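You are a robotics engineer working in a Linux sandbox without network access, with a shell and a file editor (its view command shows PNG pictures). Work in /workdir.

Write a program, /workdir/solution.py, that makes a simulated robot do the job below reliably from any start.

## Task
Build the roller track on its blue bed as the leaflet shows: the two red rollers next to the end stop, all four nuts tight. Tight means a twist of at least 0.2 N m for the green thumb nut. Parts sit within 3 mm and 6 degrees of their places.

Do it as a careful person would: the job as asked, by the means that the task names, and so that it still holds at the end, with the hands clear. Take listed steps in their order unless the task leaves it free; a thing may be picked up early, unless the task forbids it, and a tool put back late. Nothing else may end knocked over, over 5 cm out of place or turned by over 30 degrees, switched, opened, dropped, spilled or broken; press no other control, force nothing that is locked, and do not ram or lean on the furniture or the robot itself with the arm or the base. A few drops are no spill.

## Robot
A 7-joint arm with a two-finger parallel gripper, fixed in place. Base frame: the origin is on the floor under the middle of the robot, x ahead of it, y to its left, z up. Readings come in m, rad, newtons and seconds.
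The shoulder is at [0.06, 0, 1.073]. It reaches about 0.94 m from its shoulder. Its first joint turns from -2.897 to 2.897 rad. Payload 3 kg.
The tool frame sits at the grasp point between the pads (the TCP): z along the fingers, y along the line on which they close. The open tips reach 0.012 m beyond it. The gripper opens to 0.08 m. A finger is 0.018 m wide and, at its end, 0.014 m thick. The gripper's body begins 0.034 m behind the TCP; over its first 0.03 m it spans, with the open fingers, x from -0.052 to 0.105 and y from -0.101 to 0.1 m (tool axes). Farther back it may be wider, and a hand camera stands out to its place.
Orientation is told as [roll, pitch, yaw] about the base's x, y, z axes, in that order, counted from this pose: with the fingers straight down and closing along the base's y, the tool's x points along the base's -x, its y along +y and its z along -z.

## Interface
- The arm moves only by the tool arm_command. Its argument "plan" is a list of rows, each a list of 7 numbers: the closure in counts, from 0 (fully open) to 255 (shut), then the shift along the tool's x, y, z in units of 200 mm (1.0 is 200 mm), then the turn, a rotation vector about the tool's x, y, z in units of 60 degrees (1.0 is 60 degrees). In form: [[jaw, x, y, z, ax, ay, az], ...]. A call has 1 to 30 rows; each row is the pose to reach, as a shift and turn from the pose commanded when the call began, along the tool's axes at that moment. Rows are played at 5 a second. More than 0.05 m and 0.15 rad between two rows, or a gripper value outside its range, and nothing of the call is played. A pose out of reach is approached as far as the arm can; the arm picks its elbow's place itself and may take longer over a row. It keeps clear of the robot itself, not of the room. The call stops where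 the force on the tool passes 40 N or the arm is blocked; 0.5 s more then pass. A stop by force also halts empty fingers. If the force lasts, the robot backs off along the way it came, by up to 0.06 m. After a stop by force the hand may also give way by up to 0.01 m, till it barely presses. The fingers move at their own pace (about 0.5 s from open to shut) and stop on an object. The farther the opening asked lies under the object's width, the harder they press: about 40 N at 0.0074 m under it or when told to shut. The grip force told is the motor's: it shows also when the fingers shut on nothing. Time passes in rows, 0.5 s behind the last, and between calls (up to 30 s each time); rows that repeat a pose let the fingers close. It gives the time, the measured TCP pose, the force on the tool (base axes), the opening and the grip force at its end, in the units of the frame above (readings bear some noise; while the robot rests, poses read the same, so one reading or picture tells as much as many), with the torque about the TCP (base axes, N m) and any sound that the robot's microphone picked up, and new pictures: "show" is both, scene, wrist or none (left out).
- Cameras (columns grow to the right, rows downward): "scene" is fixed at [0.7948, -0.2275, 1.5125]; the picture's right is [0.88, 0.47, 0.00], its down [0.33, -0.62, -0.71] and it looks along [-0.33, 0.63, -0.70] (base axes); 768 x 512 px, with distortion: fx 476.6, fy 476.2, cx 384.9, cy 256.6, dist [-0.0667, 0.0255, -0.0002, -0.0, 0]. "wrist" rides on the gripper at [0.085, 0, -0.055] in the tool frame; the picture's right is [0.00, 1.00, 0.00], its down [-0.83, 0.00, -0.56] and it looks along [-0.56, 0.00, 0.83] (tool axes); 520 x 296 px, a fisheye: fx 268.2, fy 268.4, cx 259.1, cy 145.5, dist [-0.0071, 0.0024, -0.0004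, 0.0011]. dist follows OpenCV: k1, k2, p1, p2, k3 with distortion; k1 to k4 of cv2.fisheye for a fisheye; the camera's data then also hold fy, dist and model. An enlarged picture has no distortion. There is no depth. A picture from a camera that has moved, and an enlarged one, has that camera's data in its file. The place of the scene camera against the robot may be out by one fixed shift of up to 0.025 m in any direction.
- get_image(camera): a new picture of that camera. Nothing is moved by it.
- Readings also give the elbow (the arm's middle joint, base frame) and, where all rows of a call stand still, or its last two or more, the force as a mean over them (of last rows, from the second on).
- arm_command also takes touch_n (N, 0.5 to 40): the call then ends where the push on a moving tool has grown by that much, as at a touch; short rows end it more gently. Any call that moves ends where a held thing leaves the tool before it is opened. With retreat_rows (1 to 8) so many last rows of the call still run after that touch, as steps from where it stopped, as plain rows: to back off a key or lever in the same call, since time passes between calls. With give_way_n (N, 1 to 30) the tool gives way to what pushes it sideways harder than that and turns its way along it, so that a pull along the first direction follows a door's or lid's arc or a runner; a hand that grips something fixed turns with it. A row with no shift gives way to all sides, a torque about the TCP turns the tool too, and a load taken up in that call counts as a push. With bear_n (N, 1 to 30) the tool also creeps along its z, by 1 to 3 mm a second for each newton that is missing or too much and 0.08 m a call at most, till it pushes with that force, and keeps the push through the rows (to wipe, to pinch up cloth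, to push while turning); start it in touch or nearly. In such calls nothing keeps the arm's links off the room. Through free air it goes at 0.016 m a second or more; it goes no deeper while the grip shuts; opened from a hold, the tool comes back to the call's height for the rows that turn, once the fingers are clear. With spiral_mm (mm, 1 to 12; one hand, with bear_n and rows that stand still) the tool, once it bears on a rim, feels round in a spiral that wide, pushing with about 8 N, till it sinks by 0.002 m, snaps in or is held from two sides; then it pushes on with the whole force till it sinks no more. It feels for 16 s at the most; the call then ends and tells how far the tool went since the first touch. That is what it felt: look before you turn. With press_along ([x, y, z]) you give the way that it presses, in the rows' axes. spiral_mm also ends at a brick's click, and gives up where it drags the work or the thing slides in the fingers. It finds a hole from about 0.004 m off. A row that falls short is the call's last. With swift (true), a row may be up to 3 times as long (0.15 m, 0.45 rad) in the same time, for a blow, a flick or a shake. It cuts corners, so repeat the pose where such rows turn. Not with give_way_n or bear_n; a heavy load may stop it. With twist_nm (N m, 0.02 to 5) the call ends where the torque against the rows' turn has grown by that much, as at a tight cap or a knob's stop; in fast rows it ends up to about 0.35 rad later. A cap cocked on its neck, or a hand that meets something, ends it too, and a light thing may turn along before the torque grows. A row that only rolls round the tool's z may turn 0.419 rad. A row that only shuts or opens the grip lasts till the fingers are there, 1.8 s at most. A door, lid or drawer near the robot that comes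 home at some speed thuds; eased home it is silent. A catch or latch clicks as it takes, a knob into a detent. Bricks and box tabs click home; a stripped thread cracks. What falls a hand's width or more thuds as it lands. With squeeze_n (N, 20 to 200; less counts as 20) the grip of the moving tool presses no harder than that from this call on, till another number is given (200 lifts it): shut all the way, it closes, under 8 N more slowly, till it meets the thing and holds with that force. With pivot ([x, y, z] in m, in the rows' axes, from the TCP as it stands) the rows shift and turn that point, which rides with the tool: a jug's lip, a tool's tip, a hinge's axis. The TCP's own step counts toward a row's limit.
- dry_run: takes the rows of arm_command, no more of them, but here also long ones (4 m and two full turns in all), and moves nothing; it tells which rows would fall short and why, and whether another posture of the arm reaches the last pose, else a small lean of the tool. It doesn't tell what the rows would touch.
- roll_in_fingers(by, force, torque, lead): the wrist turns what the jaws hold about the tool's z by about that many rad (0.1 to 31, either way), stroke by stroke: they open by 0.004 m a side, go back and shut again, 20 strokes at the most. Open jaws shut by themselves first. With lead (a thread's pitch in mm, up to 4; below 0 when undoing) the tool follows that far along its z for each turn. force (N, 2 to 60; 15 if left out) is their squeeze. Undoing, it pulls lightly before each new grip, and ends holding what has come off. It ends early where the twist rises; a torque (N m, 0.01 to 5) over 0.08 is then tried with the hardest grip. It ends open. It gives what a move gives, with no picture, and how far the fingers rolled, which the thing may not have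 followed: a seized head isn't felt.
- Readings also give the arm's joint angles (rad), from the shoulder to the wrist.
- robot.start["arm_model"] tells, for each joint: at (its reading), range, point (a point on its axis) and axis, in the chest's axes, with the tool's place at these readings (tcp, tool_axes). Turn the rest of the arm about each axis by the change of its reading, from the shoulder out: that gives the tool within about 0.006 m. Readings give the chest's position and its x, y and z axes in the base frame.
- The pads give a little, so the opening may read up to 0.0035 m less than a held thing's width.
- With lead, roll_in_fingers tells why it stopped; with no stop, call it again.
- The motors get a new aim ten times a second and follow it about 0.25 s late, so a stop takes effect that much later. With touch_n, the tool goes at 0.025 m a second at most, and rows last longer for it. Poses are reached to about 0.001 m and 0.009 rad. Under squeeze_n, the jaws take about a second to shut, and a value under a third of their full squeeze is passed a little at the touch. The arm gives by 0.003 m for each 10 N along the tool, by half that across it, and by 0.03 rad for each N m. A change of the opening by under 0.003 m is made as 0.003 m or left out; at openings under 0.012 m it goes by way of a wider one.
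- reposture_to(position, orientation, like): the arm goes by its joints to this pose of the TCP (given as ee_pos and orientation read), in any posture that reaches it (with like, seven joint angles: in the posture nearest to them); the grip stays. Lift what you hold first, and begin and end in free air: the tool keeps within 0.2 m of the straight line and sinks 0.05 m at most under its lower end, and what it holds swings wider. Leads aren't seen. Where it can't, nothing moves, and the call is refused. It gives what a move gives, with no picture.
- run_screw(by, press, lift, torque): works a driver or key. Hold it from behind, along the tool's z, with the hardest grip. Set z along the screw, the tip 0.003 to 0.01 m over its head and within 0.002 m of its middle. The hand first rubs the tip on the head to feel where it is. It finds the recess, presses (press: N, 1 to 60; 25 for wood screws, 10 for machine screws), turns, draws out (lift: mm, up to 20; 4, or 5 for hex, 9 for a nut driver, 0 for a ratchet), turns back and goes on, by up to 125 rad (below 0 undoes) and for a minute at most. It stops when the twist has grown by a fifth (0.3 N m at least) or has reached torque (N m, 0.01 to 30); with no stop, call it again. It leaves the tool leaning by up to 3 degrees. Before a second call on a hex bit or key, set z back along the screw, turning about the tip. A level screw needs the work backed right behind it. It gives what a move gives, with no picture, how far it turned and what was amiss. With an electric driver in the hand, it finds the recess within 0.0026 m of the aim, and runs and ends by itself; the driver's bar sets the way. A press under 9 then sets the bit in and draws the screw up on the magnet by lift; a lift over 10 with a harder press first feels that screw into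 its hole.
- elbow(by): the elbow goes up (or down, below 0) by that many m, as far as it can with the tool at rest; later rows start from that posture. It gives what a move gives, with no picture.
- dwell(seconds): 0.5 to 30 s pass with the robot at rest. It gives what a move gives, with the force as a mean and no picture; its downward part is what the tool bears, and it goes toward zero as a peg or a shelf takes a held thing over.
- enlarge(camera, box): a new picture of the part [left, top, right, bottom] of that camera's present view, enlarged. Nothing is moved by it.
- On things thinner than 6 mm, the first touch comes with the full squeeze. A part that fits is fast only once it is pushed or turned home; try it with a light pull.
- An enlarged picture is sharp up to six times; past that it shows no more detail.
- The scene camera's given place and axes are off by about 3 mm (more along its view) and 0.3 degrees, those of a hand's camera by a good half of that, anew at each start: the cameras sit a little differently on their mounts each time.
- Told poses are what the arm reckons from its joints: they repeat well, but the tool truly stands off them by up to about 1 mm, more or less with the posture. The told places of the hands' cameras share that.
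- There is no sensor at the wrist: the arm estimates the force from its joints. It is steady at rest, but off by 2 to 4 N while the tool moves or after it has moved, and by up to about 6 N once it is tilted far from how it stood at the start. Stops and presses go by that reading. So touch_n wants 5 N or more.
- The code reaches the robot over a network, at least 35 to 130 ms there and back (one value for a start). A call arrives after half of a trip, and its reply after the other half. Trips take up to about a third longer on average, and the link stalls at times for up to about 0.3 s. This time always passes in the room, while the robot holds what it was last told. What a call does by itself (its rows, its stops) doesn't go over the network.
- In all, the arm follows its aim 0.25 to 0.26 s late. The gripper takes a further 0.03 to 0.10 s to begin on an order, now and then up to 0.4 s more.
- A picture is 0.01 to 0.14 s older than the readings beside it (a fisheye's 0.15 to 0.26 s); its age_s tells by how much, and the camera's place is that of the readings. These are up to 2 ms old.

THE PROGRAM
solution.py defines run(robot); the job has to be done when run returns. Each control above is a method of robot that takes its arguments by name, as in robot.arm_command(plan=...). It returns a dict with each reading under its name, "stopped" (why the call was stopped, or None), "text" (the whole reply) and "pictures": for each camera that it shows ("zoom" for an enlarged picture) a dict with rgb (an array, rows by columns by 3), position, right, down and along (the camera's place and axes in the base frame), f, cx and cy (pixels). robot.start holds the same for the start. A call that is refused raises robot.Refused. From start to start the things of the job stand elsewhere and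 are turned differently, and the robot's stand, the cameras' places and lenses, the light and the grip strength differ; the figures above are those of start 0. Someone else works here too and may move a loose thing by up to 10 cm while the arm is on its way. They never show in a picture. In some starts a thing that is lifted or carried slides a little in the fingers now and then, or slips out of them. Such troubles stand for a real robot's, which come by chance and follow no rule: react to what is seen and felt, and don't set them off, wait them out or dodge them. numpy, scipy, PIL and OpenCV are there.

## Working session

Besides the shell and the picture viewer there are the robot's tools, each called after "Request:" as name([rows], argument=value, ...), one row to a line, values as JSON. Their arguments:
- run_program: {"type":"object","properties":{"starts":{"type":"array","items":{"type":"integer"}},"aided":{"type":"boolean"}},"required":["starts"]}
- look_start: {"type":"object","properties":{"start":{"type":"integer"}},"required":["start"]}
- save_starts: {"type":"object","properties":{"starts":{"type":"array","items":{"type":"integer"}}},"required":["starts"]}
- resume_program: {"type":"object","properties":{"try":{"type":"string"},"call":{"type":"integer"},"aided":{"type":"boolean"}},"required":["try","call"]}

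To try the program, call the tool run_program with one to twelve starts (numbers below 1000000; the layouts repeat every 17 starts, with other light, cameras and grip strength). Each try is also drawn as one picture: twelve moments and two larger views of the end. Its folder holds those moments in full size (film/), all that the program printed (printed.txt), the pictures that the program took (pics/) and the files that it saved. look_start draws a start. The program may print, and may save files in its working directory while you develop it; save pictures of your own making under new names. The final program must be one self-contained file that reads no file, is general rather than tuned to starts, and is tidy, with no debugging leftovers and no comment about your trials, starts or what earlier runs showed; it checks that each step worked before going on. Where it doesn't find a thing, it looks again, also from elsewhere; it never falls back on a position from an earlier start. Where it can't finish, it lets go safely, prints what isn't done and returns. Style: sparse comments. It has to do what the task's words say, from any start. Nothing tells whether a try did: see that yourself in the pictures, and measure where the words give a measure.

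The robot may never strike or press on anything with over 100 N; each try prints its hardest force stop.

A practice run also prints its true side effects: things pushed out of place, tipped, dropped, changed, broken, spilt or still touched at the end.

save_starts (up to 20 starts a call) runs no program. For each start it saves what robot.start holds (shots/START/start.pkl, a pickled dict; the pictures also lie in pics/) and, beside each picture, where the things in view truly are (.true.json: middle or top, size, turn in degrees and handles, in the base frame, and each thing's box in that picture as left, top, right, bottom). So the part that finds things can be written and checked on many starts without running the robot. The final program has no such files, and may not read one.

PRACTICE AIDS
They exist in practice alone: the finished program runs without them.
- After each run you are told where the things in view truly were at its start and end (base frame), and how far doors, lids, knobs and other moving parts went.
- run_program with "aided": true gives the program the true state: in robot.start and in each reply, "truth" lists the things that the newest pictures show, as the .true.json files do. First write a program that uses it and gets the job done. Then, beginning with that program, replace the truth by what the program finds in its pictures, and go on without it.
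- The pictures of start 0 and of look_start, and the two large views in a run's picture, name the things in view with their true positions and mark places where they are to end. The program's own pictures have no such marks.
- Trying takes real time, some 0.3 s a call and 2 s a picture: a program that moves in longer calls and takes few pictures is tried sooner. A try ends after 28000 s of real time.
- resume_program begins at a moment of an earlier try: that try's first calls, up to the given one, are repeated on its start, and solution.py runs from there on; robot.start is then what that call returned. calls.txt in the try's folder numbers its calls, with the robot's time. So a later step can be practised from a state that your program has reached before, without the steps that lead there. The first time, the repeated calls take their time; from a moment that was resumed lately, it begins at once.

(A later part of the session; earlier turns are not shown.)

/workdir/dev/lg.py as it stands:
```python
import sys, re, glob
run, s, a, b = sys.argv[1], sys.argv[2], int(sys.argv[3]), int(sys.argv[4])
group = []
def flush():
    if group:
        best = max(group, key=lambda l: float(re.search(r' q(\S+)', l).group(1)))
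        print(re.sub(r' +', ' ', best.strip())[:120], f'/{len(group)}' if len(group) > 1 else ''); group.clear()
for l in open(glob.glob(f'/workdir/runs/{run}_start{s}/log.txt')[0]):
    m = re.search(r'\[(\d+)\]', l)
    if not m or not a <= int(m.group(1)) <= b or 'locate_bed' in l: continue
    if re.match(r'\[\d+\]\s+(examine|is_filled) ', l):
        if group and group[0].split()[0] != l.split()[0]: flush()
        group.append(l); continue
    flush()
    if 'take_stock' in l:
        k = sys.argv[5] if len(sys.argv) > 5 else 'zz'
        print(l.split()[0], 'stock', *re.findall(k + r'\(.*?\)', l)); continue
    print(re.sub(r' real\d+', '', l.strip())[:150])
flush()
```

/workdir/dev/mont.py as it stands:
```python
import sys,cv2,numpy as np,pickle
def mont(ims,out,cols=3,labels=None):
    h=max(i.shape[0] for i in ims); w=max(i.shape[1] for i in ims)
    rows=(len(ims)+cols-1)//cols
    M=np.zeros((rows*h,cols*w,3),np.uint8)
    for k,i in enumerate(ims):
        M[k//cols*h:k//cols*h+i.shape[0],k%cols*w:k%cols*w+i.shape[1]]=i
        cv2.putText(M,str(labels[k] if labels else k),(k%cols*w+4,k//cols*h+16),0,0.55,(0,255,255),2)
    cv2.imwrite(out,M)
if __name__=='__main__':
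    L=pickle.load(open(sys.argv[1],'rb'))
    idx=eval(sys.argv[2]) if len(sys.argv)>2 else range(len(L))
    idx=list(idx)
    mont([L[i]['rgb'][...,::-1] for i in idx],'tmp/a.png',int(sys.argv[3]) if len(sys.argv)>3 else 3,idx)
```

```bash
cd /workdir; cat dev/replay.py; cat dev/m.py; ls runs/027_start434/fit_038* runs/027_start434/fit_039[01]* ; cat src/55_chart.py src/50_fit.py
```

```text
import pickle, glob, sys, time, os
exec(''.join(open(f).read() for f in sorted(glob.glob('/workdir/src/*.py'))))
np.set_printoptions(precision=2, suppress=True, linewidth=200)
KINDS = {k.name: k for k in (BED, STEEL, RED, KEEPER, RAIL, SPACER, NUT, STOP, LEAFLET, CRADLE, STICKS)}
def fm(v, d=1): return '(' + ' '.join(f'{x:.{d}f}' for x in np.ravel(v)) + ')'
def unpack(t):
    if t[0] == 'hand': return Part(hand_kind(round(abs(t[3]) / MM * 2) / 2 if t[3] > 0 else round((abs(t[3]) / MM - 15) * 2) / 2), t[1], t[2])
    if t[0][-1] == '!': return Part(KINDS[t[0][:-1]], t[1], t[2] @ turn(math.pi / 2 * X))
    return Part(KINDS[t[0]], t[1], t[2])
def records(run, whos=None):
    rgb = {}
    with open(f'/workdir/runs/{run}/fits.pkl', 'rb') as f:
        while True:
            try: r = pickle.load(f)
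            except Exception: return
            if r[0] == 'rgb': rgb[r[1]] = r[2]; continue
            _, call, who, part, views, free, others, res, q, truth = r
            if whos and not who.startswith(whos): continue
            V = []
            for d in views:
                v = View.__new__(View); v.__dict__.update(d); v.rgb = cv2.imdecode(rgb[d['key']], 1); v.blinds = [unpack(b) for b in d['blinds']]; V.append(v)
            yield dict(call=call, who=who, part=unpack(part), views=V, free=free, others=[unpack(o) for o in others], res=unpack(res), q=q, truth=truth)
def overlay(view, parts, others=(), s=1, dots=True):
    im = np.ascontiguousarray(np.clip(view.rgb[..., ::-1] * (110 / max(view.rgb.mean(), 40)), 0, 255).astype(np.uint8))
    if s != 1: im = cv2.resize(im, None, fx=s, fy=s, interpolation=cv2.INTER_CUBIC)
    for p in parts if dots else []:
        e = p.outline(view, [o for o in others if o is not p], 250)
        if not len(e): continue
        px, n, c = match_edges(view, p, e, .6e-3); q = view.project(p.world(e[:, :3]))
        ok = (np.linalg.norm(px - q, axis=1) < 2 * np.maximum(.2e-3 / view.pixel_size(p.world(e[:, :3])), .7)) & (c > .1)
        for (x, y), o in zip(q, ok): cv2.circle(im, (int(((x + .5) * s - .5) * 16), int(((y + .5) * s - .5) * 16)), 12, (0, 255, 0) if o else (0, 0, 255), -1, cv2.LINE_AA, 4)
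    return im
def mont(ims, cols, path='/workdir/tmp/a.png'):
    h = max(i.shape[0] for i in ims); w = max(i.shape[1] for i in ims); rows = -(-len(ims) // cols)
    out = np.zeros((rows * h, cols * w, 3), np.uint8)
    for k, i in enumerate(ims): out[k // cols * h:k // cols * h + i.shape[0], k % cols * w:k % cols * w + i.shape[1]] = i
    cv2.imwrite(path, out)
import json
def layout(k):
    """Bench as surveyed, with the survey views."""
    d = glob.glob(f'/workdir/runs/0[12][90]_start{340 + k}')[0]
    s = pickle.load(open(d + '/bench.pkl', 'rb')); rgb = {}
    with open(d + '/fits.pkl', 'rb') as f:
        while True:
            try: r = pickle.load(f)
            except Exception: break
            if r[0] == 'rgb': rgb[r[1]] = r[2]
    V = []
    for e in s['views']:
        v = View.__new__(View); v.__dict__.update(e); v.rgb = cv2.imdecode(rgb[e['key']], 1); v.blinds = [unpack(b) for b in e['blinds']]; V.append(v)
    b = Bench(); b.height = s['height']; b.bed = unpack(s['bed']); b.leaflet = unpack(s['leaflet']); b.loose = [unpack(p) for p in s['loose']]
    return b, V
def truths(k):
    T = json.load(open(f'/workdir/shots/{k}/pics/000_scene.true.json')); T = T if isinstance(T, list) else T['things']
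    out = []
    for t in T:
        kind = [v for n, v in {'steel': STEEL, 'red': RED, 'keeper': KEEPER, 'rail': RAIL, 'spacer': SPACER, 'stop': STOP, 'nut': NUT, 'bed': BED}.items() if n in t['name']]
        if not kind: continue
        y = math.radians(t['yaw'] + (90 if kind[0] in (STEEL, RED, STOP) else 0)); p = np.array(t['centre'], float)
        if kind[0] is BED: p[2] = .74; p -= .0162 * heading(y)
        out.append(Part(kind[0], p, turn(y * Z)))
    return out
import sys,glob,cv2
sys.path.insert(0,'/workdir/dev')
from mont import mont
fs=[f for a in sys.argv[2:] for f in sorted(glob.glob(a))]
mont([cv2.imread(f) for f in fs],'/workdir/tmp/a.png',int(sys.argv[1]),[f.split('/')[-1][4:-4] for f in fs])
runs/027_start434/fit_0383_is_fill_kee0.jpg
runs/027_start434/fit_0383_is_fill_kee1.jpg
runs/027_start434/fit_0383_is_fill_kee2.jpg
runs/027_start434/fit_0383_is_fill_kee3.jpg
runs/027_start434/fit_0383_is_fill_kee4.jpg
runs/027_start434/fit_0383_is_fill_kee5.jpg
runs/027_start434/fit_0383_locate__bed0.jpg
runs/027_start434/fit_0383_locate__bed1.jpg
runs/027_start434/fit_0383_locate__bed2.jpg
runs/027_start434/fit_0383_locate__bed3.jpg
runs/027_start434/fit_0383_locate__bed4.jpg
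runs/027_start434/fit_0383_locate__bed5.jpg
runs/027_start434/fit_0387_examine_kee0.jpg
runs/027_start434/fit_0387_examine_kee1.jpg
runs/027_start434/fit_0387_examine_kee2.jpg
runs/027_start434/fit_0391_examine_kee0.jpg
runs/027_start434/fit_0391_examine_kee1.jpg
runs/027_start434/fit_0391_examine_kee2.jpg
runs/027_start434/fit_0391_examine_kee3.jpg
runs/027_start434/fit_0391_examine_kee4.jpg
runs/027_start434/fit_0391_examine_kee5.jpg


# ---------------------------------------------------------------- finding things by their colour

WOOD = np.array([4.7, 0.17, -0.37])
HUES = {"wood": (0.0, 0.0), "grey": (-0.17, 0.30), "red": (0.8, 0.23), "yellow": (0.02, -0.85),
        "blue": (-0.48, 0.65), "green": (-0.6, 0.0)}


def wood_tone(views):
    tones = np.vstack([view.tones(1.0)[::4, ::4].reshape(-1, 3) for view in views])
    tone = WOOD
    for width in (0.2, 0.14, 0.1):
        alike = np.linalg.norm(tones[:, 1:] - tone[1:], axis=1) < width
        tone = np.median(tones[alike], axis=0) if alike.any() else tone
    return tone


def colour_masks(view, wood):
    tones = view.tones(0.7) - wood
    nearest = np.argmin([np.linalg.norm(tones[..., 1:] - hue, axis=2) for hue in HUES.values()], axis=0)
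    masks = {colour: nearest == index for index, colour in enumerate(HUES)}
    masks["black"] = (masks["grey"] & (tones[..., 0] < -0.6)) | (masks["wood"] & (tones[..., 0] < -1.4))
    masks["grey"] &= tones[..., 0] > -1.3
    masks["paper"] = ~masks["wood"]
    return masks


def colour_share(view, wood, colour, points):
    return sample(np.float32(colour_masks(view, wood)[colour]), view.project(points)).mean()


def boss_is_up(nut, view, wood):
    """Seen aslant, a nut's raised boss hides most of the green rim beyond it."""
    top = nut.pos + NUT.half[2] * Z
    away = top - view.eye
    spokes = np.array([heading(angle_of(away) + spread) for spread in np.linspace(-0.4, 0.4, 9)])
    rim = 15 * colour_share(view, wood, NUT.colour, top + spokes[:, None] * np.linspace(3, 18, 100)[:, None] * MM)
    return rim < 4.7 - 2 * flat(away) / abs(away[2])


def covered(view, parts):
    """The pixels that these parts take up, with a little to spare."""
    mask = np.zeros(view.rgb.shape[:2], np.uint8)
    for part in parts:
        points = part.world(part.kind.skin)
        points = points[view.frames(points, 0)]
        if len(points):
            dots = np.zeros_like(mask)
            dots[tuple(np.round(view.project(points)[:, ::-1]).astype(int).T)] = 1
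            size = 1 + 2 * math.ceil(1.5 * MM / view.pixel_size(points).min())
            mask |= cv2.dilate(dots, np.ones((size, size)))
    return mask > 0


class Chart:
    """The views' colours laid onto level planes over the bench."""

    def __init__(self, views, centre, span, cell=2 * MM):
        self.views, self.cell = views, cell
        self.wood = wood_tone(views)
        self.masks = [colour_masks(view, self.wood) for view in views]
        self.explained = [{None: covered(view, view.blinds)} for view in views]
        steps = np.arange(-span, span, cell)
        self.places = centre + np.dstack([*np.meshgrid(steps, steps), np.zeros((len(steps),) * 2)])
        self.bare = self.layer("wood", 0.0)
        self.on_bench = cv2.blur(self.bare, (round(0.07 / cell),) * 2) > 0.2

    def cells(self, points):
        return (points - self.places[0, 0])[..., :2] / self.cell

    def clearance(self, points):
        """For each place how far the bench round it is bare and free of these points."""
        free = np.uint8(cv2.blur(self.bare, (3, 3)) > 0.6)
        free[tuple(np.clip(np.round(self.cells(points)), 0, len(free) - 1).astype(int).T[::-1])] = 0
        return cv2.distanceTransform(free, cv2.DIST_L2, 5) * self.cell

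    def explain(self, parts):
        for view, explained in zip(self.views, self.explained):
            for part in parts:
                explained[part.kind.colour] = explained.get(part.kind.colour, False) | covered(view, [part])

    def nearest_views(self, point):
        return sorted((view for view in self.views if view.frames(point)), key=lambda view: view.pixel_size(point))[:4]

    def layer(self, colour, height, on_top=False):
        """For each place the share of the views that show the colour there.

        Known things are left out; on_top leaves out only those of this colour.
        """
        points = self.places + height * Z
        total = np.zeros((*points.shape[:2], 2))
        for view, masks, explained in zip(self.views, self.masks, self.explained):
            unknown = ~np.any([mask for key, mask in explained.items() if not on_top or key in (None, colour)], axis=0)
            image = np.float32(np.dstack([masks[colour] & unknown, unknown]))
            shown = cv2.remap(image, np.float32(view.project(points)), None, cv2.INTER_LINEAR)
            total += shown * (MM / view.pixel_size(points))[..., None] ** 3
        doubt = 0.05 * on_top
        return np.float32((total[..., 0] + 0.4 * doubt) / (total[..., 1] + doubt + 1e-3))

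    def stencil(self, skin):
        """Rewards the colour on a thing's footprint and punishes it in a band around."""
        half = math.ceil((np.abs(skin[:, :2]).max() + 12 * MM) / self.cell)

        def distance(points):
            outside = np.ones((2 * half + 1,) * 2, np.uint8)
            outside[tuple(np.round(points[:, 1::-1] / self.cell + half).astype(int).T)] = 0
            return cv2.distanceTransform(cv2.medianBlur(outside, 3), cv2.DIST_L2, 3) * self.cell

        low = distance(skin[skin[:, 2] < 0.04])
        inside, band = low == 0, (distance(skin) > 3.5 * MM) & (low < 10.5 * MM)
        return np.float32(inside / inside.sum() - band / band.sum())

    def candidates(self, kind, height, axes, count, within=True, on_top=False):
        """The best matches of the kind's footprint, each with its score."""
        skin = kind.skin @ axes.T
        layer = self.layer(kind.colour, height + (0.015 if kind in (BED, LEAFLET) else 0.7 * skin[:, 2].max()), on_top)
        size = np.abs(skin[:, :2]).max(axis=0)
        period, step = (2 * math.pi, 0.06) if kind in (BED, LEAFLET) else (math.pi, min(0.4, 5 * MM / size.max()))
        best, best_yaw = np.zeros_like(layer), np.zeros(layer.shape)
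        for yaw in [0.0] if kind in RINGS and abs(axes[2, 2]) > 0.9 else np.arange(0, period, step):
            score = cv2.filter2D(layer, -1, self.stencil(skin @ turn(yaw * Z).T), borderType=cv2.BORDER_CONSTANT)
            best_yaw[score > best] = yaw
            best = np.maximum(best, score)
        best *= self.on_bench & within
        found = []
        while len(found) < count and best.max() > 0.2:
            peak = np.unravel_index(best.argmax(), best.shape)
            spin = turn(best_yaw[peak] * Z)
            found.append((Part(kind, self.places[peak] + height * Z, spin @ axes), float(best[peak])))
            best[(np.abs((self.places - self.places[peak]) @ spin)[..., :2] < size * [1.6, 1] + 9 * MM).all(axis=2)] = 0
        return found

# ---------------------------------------------------------------- fitting shapes to pictures

def edge_normals(view, part, edges):
    points = part.world(edges[:, :3])
    pixels = view.project(points)
    along = unit(view.project(points + 1e-4 * edges[:, 3:] @ part.axes.T) - pixels)
    return points, pixels, along[:, ::-1] * [1, -1]


def match_edges(view, part, edges, reach):
    """For each model edge point the picture's edge across it: pixel, normal and contrast."""
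    points, pixels, normals = edge_normals(view, part, edges)
    reach = max(2.5, reach / np.median(view.pixel_size(points)))
    offsets = np.linspace(-reach - 3, reach + 3, 41)
    step = offsets[1] - offsets[0]
    across = pixels[:, None] + offsets[:, None] * normals[:, None]
    image = view.rgb.astype(np.float32)
    profiles = np.mean([sample(image, across + side * normals[:, None, ::-1] * [1, -1]) for side in (-2, -1, 0, 1, 2)], axis=0)
    slope = np.linalg.norm(gaussian_filter1d(profiles, max(1.0 / step, 0.8), axis=1, order=1), axis=2)
    slope *= 3 / max(step, 0.3) ** 0.5 / step ** 0.5 / (profiles.mean(axis=(1, 2))[:, None] + 12)
    peaks = (slope[:, 1:-1] >= slope[:, :-2]) & (slope[:, 1:-1] >= slope[:, 2:])
    best = 1 + (np.sqrt(slope[:, 1:-1]) * peaks * np.exp(-(offsets[1:-1] / reach) ** 2)).argmax(axis=1)
    before, peak, after = (slope[np.arange(len(best)), best + k] for k in (-1, 0, 1))
    offset = offsets[best] + step * np.clip(0.5 * (before - after) / np.minimum(before - 2 * peak + after, -1e-9), -1, 1)
    return pixels + offset[:, None] * normals, normals, peak


def edge_evidence(view, part, edges, twists, blur):
    """How well the picture's edges follow the outline after each of the twists."""
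    points, _, normals = edge_normals(view, part, edges)
    blur = max(0.8, blur / np.median(view.pixel_size(points)))
    shrink = max(1, int(blur / 2))
    image = cv2.resize(view.rgb.astype(np.float32), None, fx=1 / shrink, fy=1 / shrink, interpolation=cv2.INTER_AREA)
    blur /= shrink
    image = cv2.GaussianBlur(image, (0, 0), blur)
    down, right = np.gradient(image, axis=(0, 1)) * (2.5 * blur / (image.mean(axis=2, keepdims=True) + 12))
    tensor = np.dstack([(right * right).sum(axis=2), (right * down).sum(axis=2), (down * down).sum(axis=2)])
    places = points + twists[:, None, :3] + np.cross(twists[:, None, 3:], points - part.pos)
    found = sample(tensor.astype(np.float32), (view.project(places) + 0.5) / shrink - 0.5)
    across = (found * np.c_[normals[:, 0] ** 2, 2 * normals.prod(axis=1), normals[:, 1] ** 2]).sum(axis=2)
    along = found[..., 0] + found[..., 2] - across
    strength = np.maximum(np.sqrt(np.maximum(across, 0)) - np.sqrt(np.maximum(along, 0)), 0)
    return (strength / (strength + 0.25)).sum(axis=1)


def freedoms(shift, spin=(0, 0, 0), axes=np.eye(3)):
    """The twists, one to a row, by which a pose may be off: mm along and degrees about the axes."""
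    twists = np.zeros((6, 6))
    twists[:3, :3], twists[3:, 3:] = (axes * shift).T * MM, (axes * np.radians(spin)).T
    return twists[np.any(twists, axis=1)]


def sweeps_of(part, free):
    """How far each of the freedoms moves the part's surface."""
    arms = part.kind.cloud[::5] @ part.axes.T
    return np.linalg.norm(free[:, None, :3] + np.cross(free[:, None, 3:], arms), axis=2).max(axis=1)


def rough_fits(start, sights, free, finest, count):
    """The likeliest amounts of the freedoms, from grids that get finer and finer."""
    sweeps = sweeps_of(start, free)
    found, ranges = [np.zeros(len(free))], 2.0 * sweeps * (sweeps >= np.sort(sweeps)[-3:][0])
    while ranges.max() > 1.5 * finest:
        step = max(finest, ranges.max() / 6)
        steps = [np.arange(-int(span / step), int(span / step) + 1) * step / max(sweep, 1e-9) for span, sweep in zip(ranges, sweeps)]
        grid, peaks = np.array(list(itertools.product(*steps))), []
        for amounts in found:
            scores = sum(edge_evidence(view, start.moved(amounts @ free), edges, grid @ free, 0.6 * step) for view, edges in sights)
            scores *= 1 - 0.015 * ((grid + amounts) ** 2).sum(axis=1)
            for _ in range(count // len(found)):
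                best = grid[scores.argmax()]
                peaks.append(amounts + best)
                scores[(np.abs(grid - best) * sweeps).max(axis=1) < 1.5 * step] = 0
        found, ranges = peaks, np.minimum(ranges, 1.4 * step)
    return found


def refine(start, amounts, views, free, others, finest):
    for reach in (2.0, 1.2, 0.8, 0.6):
        part, rows, misses, scales, contrasts = start.moved(amounts @ free), [], [], [], []
        for view in views:
            edges = part.outline(view, others)
            if len(edges):
                pixels, normals, contrast = match_edges(view, part, edges, reach * finest)
                points = part.world(edges[:, :3])
                here, size = view.project(points), view.pixel_size(points)
                nudged = view.project(points + 0.01 * (free[:, None, :3] + np.cross(free[:, None, 3:], points - part.pos)))
                rows.append((((nudged - here) * normals).sum(axis=2) * size).T / 0.01)
                misses.append(((pixels - here) * normals).sum(axis=1) * size)
                scales.append(np.maximum(0.2 * MM, 0.7 * size))
                contrasts.append(contrast)
        if not rows:
            return part, 0.0
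        rows, misses, scales, contrasts = map(np.concatenate, (rows, misses, scales, contrasts))
        change = np.zeros(len(free))
        for width in (2.0 * reach, 1.5 * reach, max(reach, 1.0)):
            weights = np.clip(contrasts / 0.3 - 0.15, 0, 1) / (1 + ((misses - rows @ change) / scales / width) ** 2)
            weights *= 0.04 / scales ** 2
            change = np.linalg.solve(rows.T * weights @ rows + np.eye(len(free)), rows.T * weights @ misses - amounts)
        amounts = amounts + change
    matched = (np.abs(misses - rows @ change) < 2 * scales) & (contrasts > 0.1)
    return start.moved(amounts @ free), matched.sum() / max(len(matched), 60)


def best_of(fits):
    return max(fits, key=lambda found: found[1], default=(None, 0.0))


def fit(part, views, free, others=()):
    """The part moved onto the views' edges, and the share of its outline that they bear out."""
    sights = [(view, edges) for view in views if len(edges := part.outline(view, others, 200)) > 10]
    if not sights:
        return part, 0.0
    finest = max(0.8 * MM, 1.2 * min(view.pixel_size(part.world(edges[:, :3])).mean() for view, edges in sights))
    guesses = rough_fits(part, sights, free, finest, 4 if part.kind.colour == "grey" else 1)
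    return best_of(refine(part, amounts, [view for view, _ in sights], free, others, finest) for amounts in guesses)


def wide_fit(part, views, free, others=()):
    """A fit from far off in all freedoms: the best of many random poses are varied, ever more finely."""
    dice, sweeps = np.random.default_rng(0), sweeps_of(part, free)
    amounts = dice.uniform(-1, 1, (6000, len(free)))
    for step in np.array([4.0, 3.2, 2.5, 2.0, 1.5, 1.1, 0.8]) * MM:
        scores = np.zeros(len(amounts))
        for view in views:
            if len(edges := part.outline(view, others if step < 3 * MM else (), 70)) > 10:
                scores += edge_evidence(view, part, edges, amounts @ free, 0.6 * step)
        best = amounts[np.argsort(-scores)[:60]]
        part, best = part.moved(best[0] @ free), best - best[0]
        amounts = np.vstack([best, np.repeat(best, 25, axis=0) + dice.normal(size=(1500, len(free))) * 0.7 * step / sweeps])
    return fit(part, views, free * (1.5 * MM / sweeps)[:, None], others)
```

```bash
cd /workdir; python3 dev/m.py 3 'runs/027_start434/fit_0383_is_fill_kee[25].jpg' 'runs/027_start434/fit_0387_examine_kee[2].jpg' 'runs/027_start434/fit_0391_examine_kee[015].jpg'
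```

```text
(no output)
```

View /workdir/tmp/a.png

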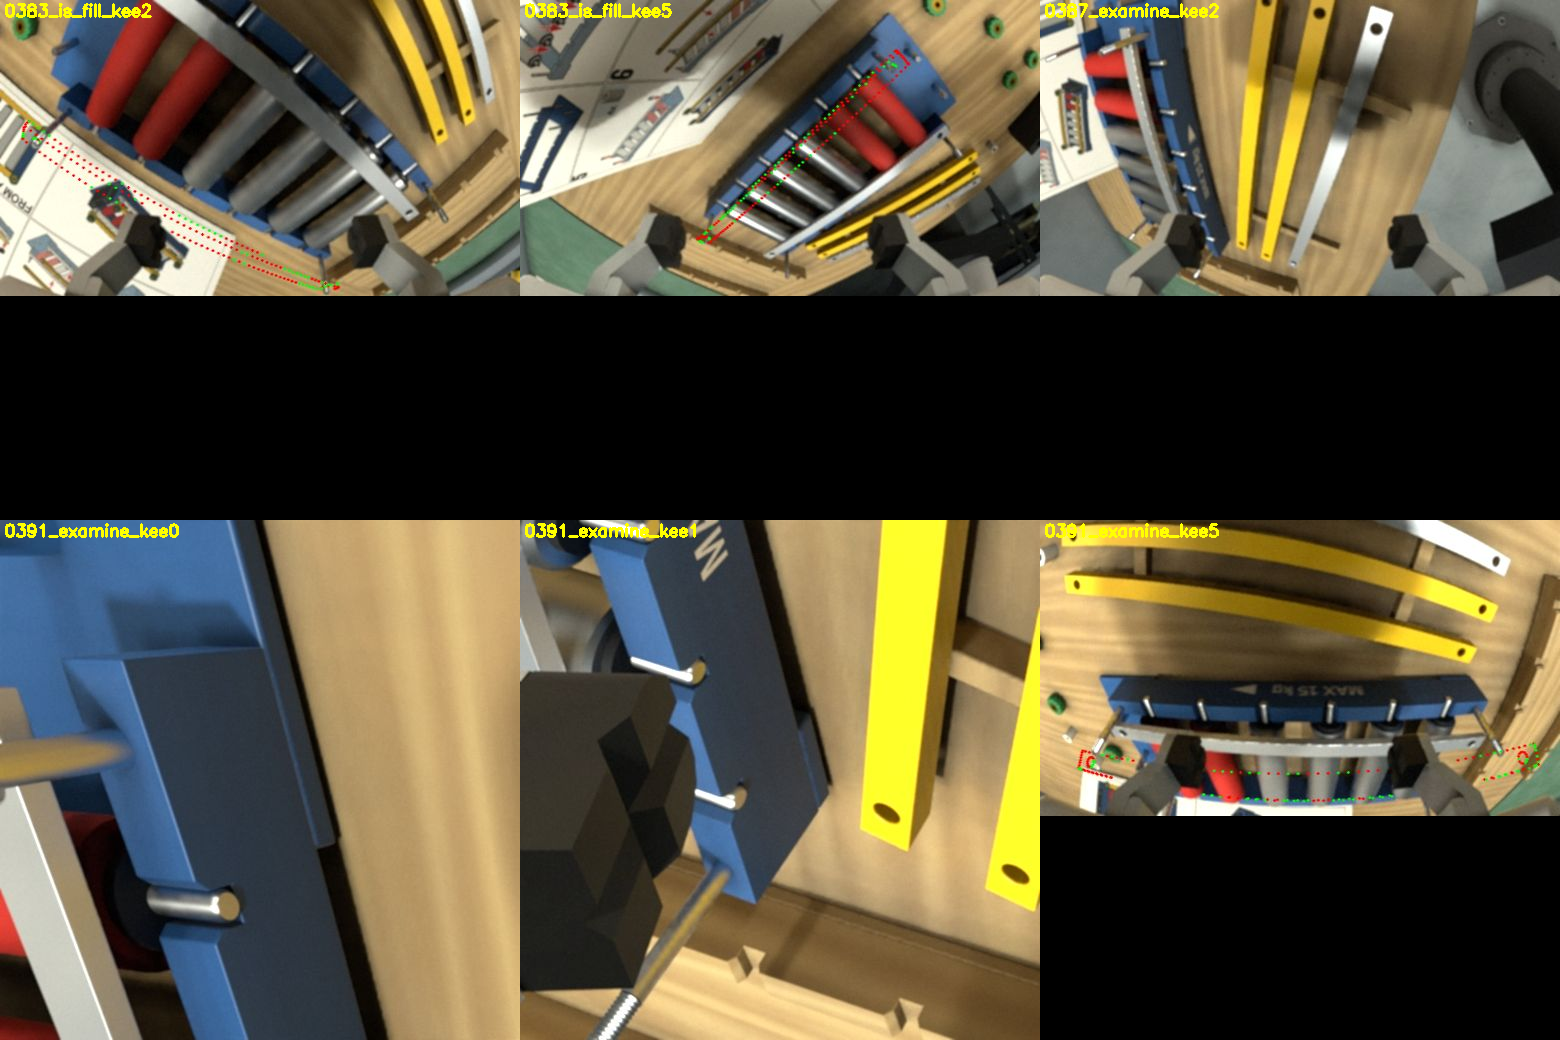

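```bash
cd /workdir; python3 dev/m.py 3 'runs/027_start439/fit_0221_is_fill_ste[25].jpg' 'runs/027_start439/fit_1438_is_fill_thu[13].jpg' 'runs/027_start439/fit_1443_examine_thu2.jpg' ; python3 dev/lg.py 027 444 243 290 re | head -12; grep -m2 take_stock runs/027_start439/log.txt | cut -c1-120;  grep -m2 take_stock runs/027_start444/log.txt | cut -c1-120; python3 dev/lg.py 027 440 676 760 sp | head -40; python3 dev/lg.py 027 440 1238 1420 th | head -50
```

```text
[243] DROP red roller d344 from(-285 109 24) at(-14 65 116) -> red br(44 150 15)90
[243] TROUBLE the part slipped out of the fingers
[262] stock re(709 452 753)
[262] fill red roller (115 0 34)
[270] is_filled red ro z37 q0.55 d(-4.1 1.5 -0.4) r(-0.0 1.1 -0.2) (655.5 293.5 777.3) /3
[273] examine red ro z13 q0.86 d(-0.4 -1.4 0.2) r(0.0 0.0 0.0) E(-0.0 0.4 -0.6) /2
[273] make_room red roller (711 453 753) red roller (659 295 773)
[273] drag red roller (711 453 753)
[273] TROUBLE no red roller can be taken
[21] take_stock bed(508.2 423.0 739.8) yaw-46.7 leaf(107 178 0) th(823 271 747) th(608 188 747) th(660 103 747) th(738 1
[50] take_stock bed(511.1 423.8 737.7) yaw-46.9 leaf(105 175 2) re(191 544 763) re(304 669 763) gu(402 308 754) gu(425 3
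[21] take_stock bed(575.1 373.0 735.7) yaw-43.2 leaf(51 160 4) th(839 274 747) th(790 245 747) th(805 120 747) th(728 5 
[50] take_stock bed(575.8 373.5 738.3) yaw-43.3 leaf(50 159 2) re(444 649 763) re(323 533 763) gu(468 262 756) gu(495 28
[676] DROP spacer d317 from(388 30 9) at(142 68 114) -> short (171 67 18)0
[676] TROUBLE the part slipped out of the fingers
[695] stock sp(640 477 767)
[695] fill spacer (142 68 53)
[701] is_filled spacer z78 q0.48 d(2.1 -5.1 0.3) r(0.0 0.0 0.0) (595.7 400.4 818.2) /6
[703] examine spacer z9 q0.00 d(0.0 0.0 0.0) r(0.0 0.0 0.0) (640.5 477.4 748.7) 
[706] examine spacer z74 q0.62 d(-0.2 -0.1 0.2) r(-0.1 -4.9 -0.0) (651.8 471.7 813.5) /9
[706] make_room spacer (652 472 814) spacer (597 406 793)
[706] drag spacer (652 472 814)
[715] examine spacer z9 q0.00 d(6.2 11.7 0.0) r(0.0 0.0 0.0) (649.0 465.0 748.7) 
[718] examine spacer! z85 q0.62 d(0.1 -1.0 0.1) r(-0.1 2.2 3.8) (657.9 463.7 825.1) /9
[718] turn_up spacer (658 464 825)
[718] make_room spacer (658 464 825) spacer (597 406 793)
[718] TROUBLE no spacer can be taken
[737] stock sp(626 390 761)
[737] fill spacer (142 68 53)
[743] is_filled spacer z61 q0.44 d(-0.6 -5.7 -6.7) r(0.0 0.0 0.0) (593.1 401.6 801.1) /6
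[745] examine spacer z9 q0.66 d(-1.6 -0.2 0.1) r(0.0 0.0 0.0) E(3.5 3.7 -8.2) 
[748] examine spacer z17 q0.98 d(-0.1 -0.2 1.3) r(1.8 -0.1 0.0) E(0.8 -0.0 -0.1) /9
[756] grip lean20 yaw-1.8 held(0.1 0.0 14.1) op12.8 grip29
[758]   inspect_grip spacer z108 q0.98 d(0.0 -0.0 -0.6) r(0.0 0.1 0.0) E(0.6 0.3 -0.7)
[760] lower True off(0.3 -0.6 -0.4) F(-0.4 -1.1 2.5)
[1238] DROP thumb nut d303 from(274 90 7) at(140 59 115) ->
[1238] TROUBLE the part slipped out of the fingers
[1257] stock th(599 407 747)
[1257] fill thumb nut (142 68 81)
[1263] is_filled thumb z81 q0.39 d(0.2 -2.2 0.5) r(0.0 0.0 0.0) (596.3 404.0 820.8) /3
[1265] examine thumb z7 q0.41 d(-10.2 0.7 -0.0) r(0.0 0.0 0.0) (606.6 399.6 746.7) 
[1268] examine thumb ! z91 q0.73 d(0.2 0.0 1.1) r(-4.5 -1.6 -0.1) (595.6 397.2 830.5) /16
[1268] TROUBLE the thumb nut is not where it was seen
[1287] stock th(587 347 747)
[1287] fill thumb nut (142 68 81)
[1293] is_filled thumb z88 q0.34 d(3.2 -3.9 -7.4) r(0.0 0.0 0.0) (597.4 400.4 828.4) /3
[1295] examine thumb z7 q0.54 d(3.6 -2.2 0.1) r(0.0 0.0 0.0) (590.9 344.3 746.8) 
[1298] examine thumb ! z7 q0.68 d(-3.9 -5.0 -0.2) r(0.0 0.0 0.0) (583.3 351.5 746.9) /11
[1298] make_room thumb nut (584 352 747) thumb nut (597 405 821)
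[1298] drag thumb nut (584 352 747)
[1298] TROUBLE no thumb nut can be taken
[1317] stock th(584 352 747)
[1317] fill thumb nut (142 68 81)
[1323] is_filled thumb z79 q0.37 d(0.0 -0.1 -1.1) r(0.0 0.0 0.0) (597.6 405.6 819.1) /3
[1325] examine thumb z7 q0.58 d(7.2 -7.6 0.1) r(0.0 0.0 0.0) (590.7 344.1 746.9) 
[1328] examine thumb ! z16 q0.85 d(0.6 0.3 -0.9) r(0.1 0.7 -0.0) (583.2 344.8 755.5) /16
[1328] turn_up thumb nut (583 345 756)
[1328] make_room thumb nut (583 345 756) thumb nut (598 406 820)
[1330] examine thumb z7 q0.64 d(-4.2 0.5 0.0) r(0.0 0.0 0.0) (584.4 348.8 746.7) 
[1333] examine thumb ! z16 q0.88 d(-0.1 -0.0 -0.2) r(0.5 -1.0 0.0) (583.2 344.6 756.0) /16
[1339] grip lean8 yaw0.5 held(0.1 0.0 9.7) op25.2 grip29
[1349] examine thumb z7 q0.61 d(-3.2 -0.1 -0.1) r(0.0 0.0 0.0) (580.2 144.5 746.7) 
[1352] examine thumb ! z8 q0.86 d(-0.6 0.2 -1.0) r(0.0 0.0 0.0) (579.6 147.0 747.7) /10
[1352] turn_up thumb nut (580 147 748)
[1354] examine thumb z7 q0.63 d(-2.2 0.1 -0.0) r(0.0 0.0 0.0) (580.1 144.8 746.7) 
[1357] examine thumb ! z7 q0.81 d(0.1 -0.2 -0.7) r(0.0 0.0 0.0) (579.4 147.1 747.4) /10
[1363] grip lean45 yaw0.5 held(-1.5 -0.0 11.1) op25.0 grip29
[1374] examine thumb z7 q0.43 d(6.9 -0.6 -0.0) r(0.0 0.0 0.0) (579.4 140.2 746.7) 
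[1377] examine thumb ! z12 q0.85 d(0.7 -0.6 -2.6) r(-0.4 0.0 0.0) (576.8 149.2 752.0) /10
[1377] turn_up thumb nut (577 149 752)
[1379] examine thumb z7 q0.41 d(9.2 -0.1 -0.1) r(0.0 0.0 0.0) (579.3 140.4 746.6) 
[1382] examine thumb ! z12 q0.85 d(0.5 -0.0 0.1) r(0.6 0.0 -0.0) (576.8 149.2 752.2) /10
[1388] grip lean30 yaw1.6 held(-3.5 -0.0 8.4) op25.0 grip29
[1396] examine thumb z7 q0.67 d(-6.6 -0.6 0.1) r(0.0 0.0 0.0) (581.1 153.0 746.8) 
[1399] examine thumb z8 q0.77 d(-5.4 -0.2 1.0) r(0.0 0.0 0.0) (580.8 151.8 747.7) /10
[1405] grip lean0 yaw-1.3 held(-0.2 -0.0 6.3) op25.2 grip29
[1408]   inspect_grip thumb  z106 q0.69 d(-0.0 -0.1 -0.1) r(-0.0 0.4 -0.0) (597.2 405.6 845.9)
[1414] lower True off(0.3 -0.2 7.1) F(0.9 0.8 1.4)
[1415] tighten thumb nut (142 68 81)
```

View /workdir/tmp/a.png

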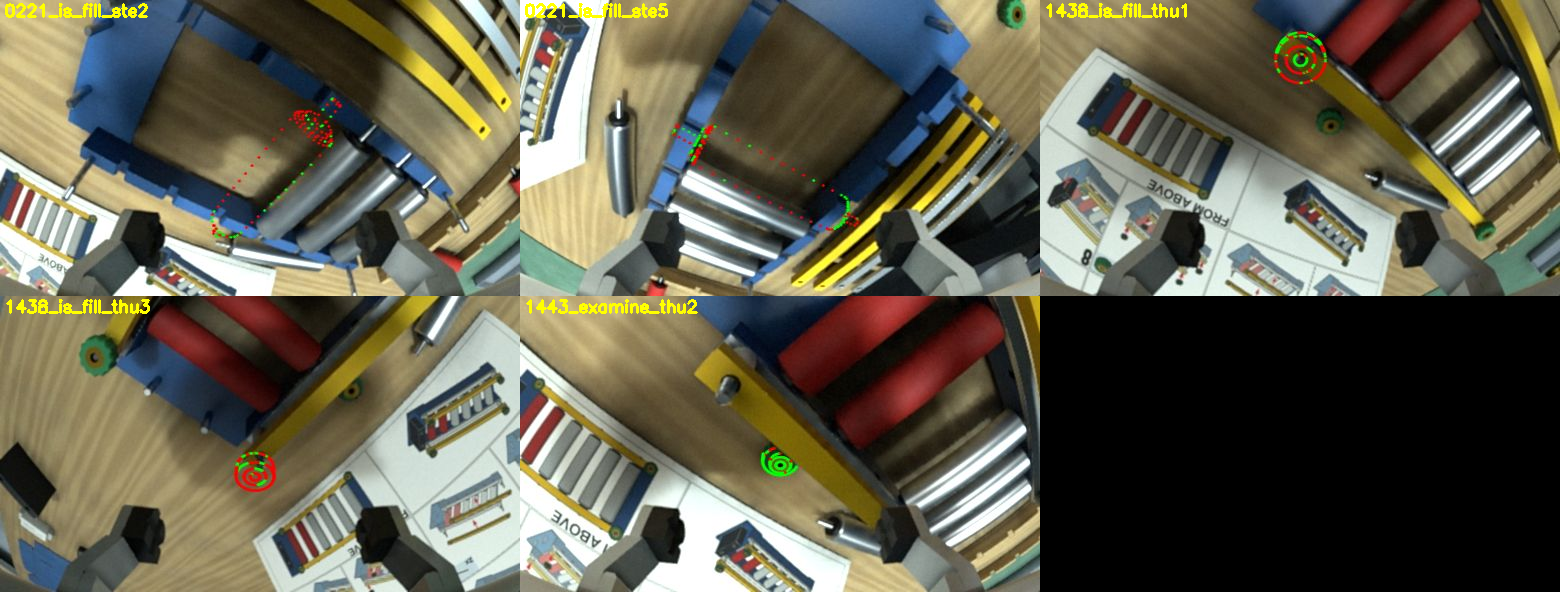

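```bash
cd /workdir; cat dev/ed.py; cat dev/mock.py
```

```text
def sub(path, old, new, count=1):
    s = open(path).read()
    assert s.count(old) >= 1, (path, old[:60])
    open(path, 'w').write(s.replace(old, new) if count == 0 else s.replace(old, new, count))
def cut(path, start, end, new):
    s = open(path).read(); a = s.index(start); b = s.index(end, a) if end else len(s)
    open(path, 'w').write(s[:a] + new + s[b:])
# usage: python3 dev/mock.py layouts...   control-flow smoke test with a perfect robot and perfect sight
exec(open('/workdir/dev/replay.py').read())
import traceback
START = pickle.load(open('/workdir/shots/0/start.pkl', 'rb'))
class Mock:
    class Refused(Exception): pass
    def __init__(self):
        self.start = START; self.pos = np.array(START['ee_pos']); self.axes = DOWN.copy(); self.opening = .08; self.calls = 0; self.spun = 0; self.width = 0; self.least = 1
    def reply(self, stopped=None, pictures=None):
        self.calls += 1
        return dict(ee_pos=self.pos, orientation=Rotation.from_matrix(self.axes @ DOWN.T).as_euler('xyz'), opening=self.opening, ft_force=[0, 0, 0], ft_torque=[0, 0, 0], stopped=stopped, pictures=pictures, grip_force=30, text='', time=0, **{'joint angles': [0.0] * 7})
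    def get_image(self, camera): return self.reply(pictures=START['pictures'])
    def enlarge(self, camera, box):
        assert 0 <= box[0] < box[2] <= 520 and 0 <= box[1] < box[3] <= 296, box
        return self.reply(pictures={'zoom': START['pictures']['wrist']})
    def arm_command(self, plan, **o):
        assert 1 <= len(plan) <= 30
        p0, a0 = self.pos, self.axes
        for r in plan:
            p, a = p0 + a0 @ np.array(r[1:4]) * .2, a0 @ turn(np.array(r[4:]) * math.pi / 3)
            s = rotvec(self.axes.T @ a)
            if np.linalg.norm(p - self.pos) > .05 or np.linalg.norm(s) > (.419 if flat(s) < 1e-3 else .15): raise self.Refused('row too long')
            self.pos, self.axes = p, a
            self.least = min(self.least, spare_reach(p, a))
            if not YAW_RANGE[0] - .2 < wrist_yaw(p, a) < YAW_RANGE[1] + .2: print('YAW', wrist_yaw(p, a))
        self.opening = max(.08 * (1 - plan[-1][0] / 255), self.width if plan[-1][0] > 250 else 0)
        if 'twist_nm' in o:
            self.spun += 1
            if self.spun > 3: return self.reply('the torque grew by the amount asked')
        return self.reply()
def play(k, scene=''):
    global fit, identify, boss_is_up
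    boss_is_up = lambda nut, *a: not nut.upright; Worker.has_its_colour = lambda *a: True
    b, V = layout(k); robot = Mock(); B = Builder(robot); out = []
    def find_work():
        B.bench = bench = b; B.calibrated = True
        b.chart = Chart(V, SHOULDER * [1, 1, 0] + 0.5 * heading(azimuth(b.bed.pos)) + b.height * Z, 0.62)
        b.chart.explain(b.things())
        for p in b.loose:
            if p.kind is STEEL:
                t = min([t for t in truths(k) if t.kind is STEEL], key=lambda t: flat(t.pos - p.pos)); p.pos, p.axes = t.pos, t.axes
            b.note_stand(p)
    B.bench = b; B.find_work = find_work; B.survey = lambda: B.survey_views(azimuth(b.bed.pos))
    fit = lambda part, views, free, others=(): (part, 1.0)
    identify = lambda part, *a, **k: (part, 1.0)
    grip, tighten, aside = B.grip, B.tighten, B.move_aside
    def g(part, pos, axes):
        robot.width = jaw_width(part, axes[:, 1]) - MM; room = b.room(part.pos, part)
        gap = room.gap(pos, axes, jaw_width(part, axes[:, 1]) + part.kind.slack)
        if gap < 2.5 * MM or lean_of(axes) > .3: out.append(f'{part.kind.name[:3]}:L{math.degrees(lean_of(axes)):.0f}g{gap * 1e3:.1f}')
        grip(part, pos, axes)
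    def t(seat): robot.width = .025; robot.spun = 0; tighten(seat)
    def a(part): out.append('ASIDE-' + part.kind.name[:3]); return aside(part)
    B.grip, B.tighten, B.move_aside = g, t, a
    if scene:
        find_work(); B.find_work = None; B.tried = True
        kind = dict(spacer=SPACER, nut=NUT, flip=NUT, stop=STOP, rail=RAIL, keeper=KEEPER, hem=RAIL)[scene]
        for s in SEATS[:first_step(kind)]:
            b.built.append(s); b.loose.remove(b.supply(s.kind)[0])
        p = b.supply(kind)[0]
        if scene == 'hem': q = b.supply(kind)[1]; p.pos = q.pos + (p.pos - q.pos) * .55
        else: q = lying(kind, turn(.3 * (kind not in BARS) * Z) @ p.level @ postures(kind)[1 + (scene == 'flip')], p.pos, underside(p)); p.pos, p.axes = q.pos, q.axes
        def snap(part, *a, **k):
            return lying(part.kind, part.level @ posture_of(part), part.pos, underside(part)), 1.0
        identify = snap
        for name in ('turn_up', 'drag', 'make_room', 'set_down'):
            def wrap_(name=name, old=getattr(B, name)):
                def new(*a):
                    t = time.time(); r = old(*a); out.append(f'{name}={bool(r)}/{time.time() - t:.0f}s' + (f'/L{math.degrees(lean_of(a[1])):.0f}' if name == 'set_down' else '')); return r
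                setattr(B, name, new)
            wrap_()
        globals()['MOST_SETBACKS'] = 0
    t0 = time.time(); B.build(); B.withdraw()
    print(k, scene, len(b.built), f'calls{robot.calls} reach{robot.least * 1e3:.0f}', *out, f'{time.time() - t0:.0f}s', flush=True)
if __name__ == '__main__':
    for k in sys.argv[1:]:
        try: play(int(k.split(':')[0]), *k.split(':')[1:])
        except Exception: print(k, traceback.format_exc()[-600:])
```

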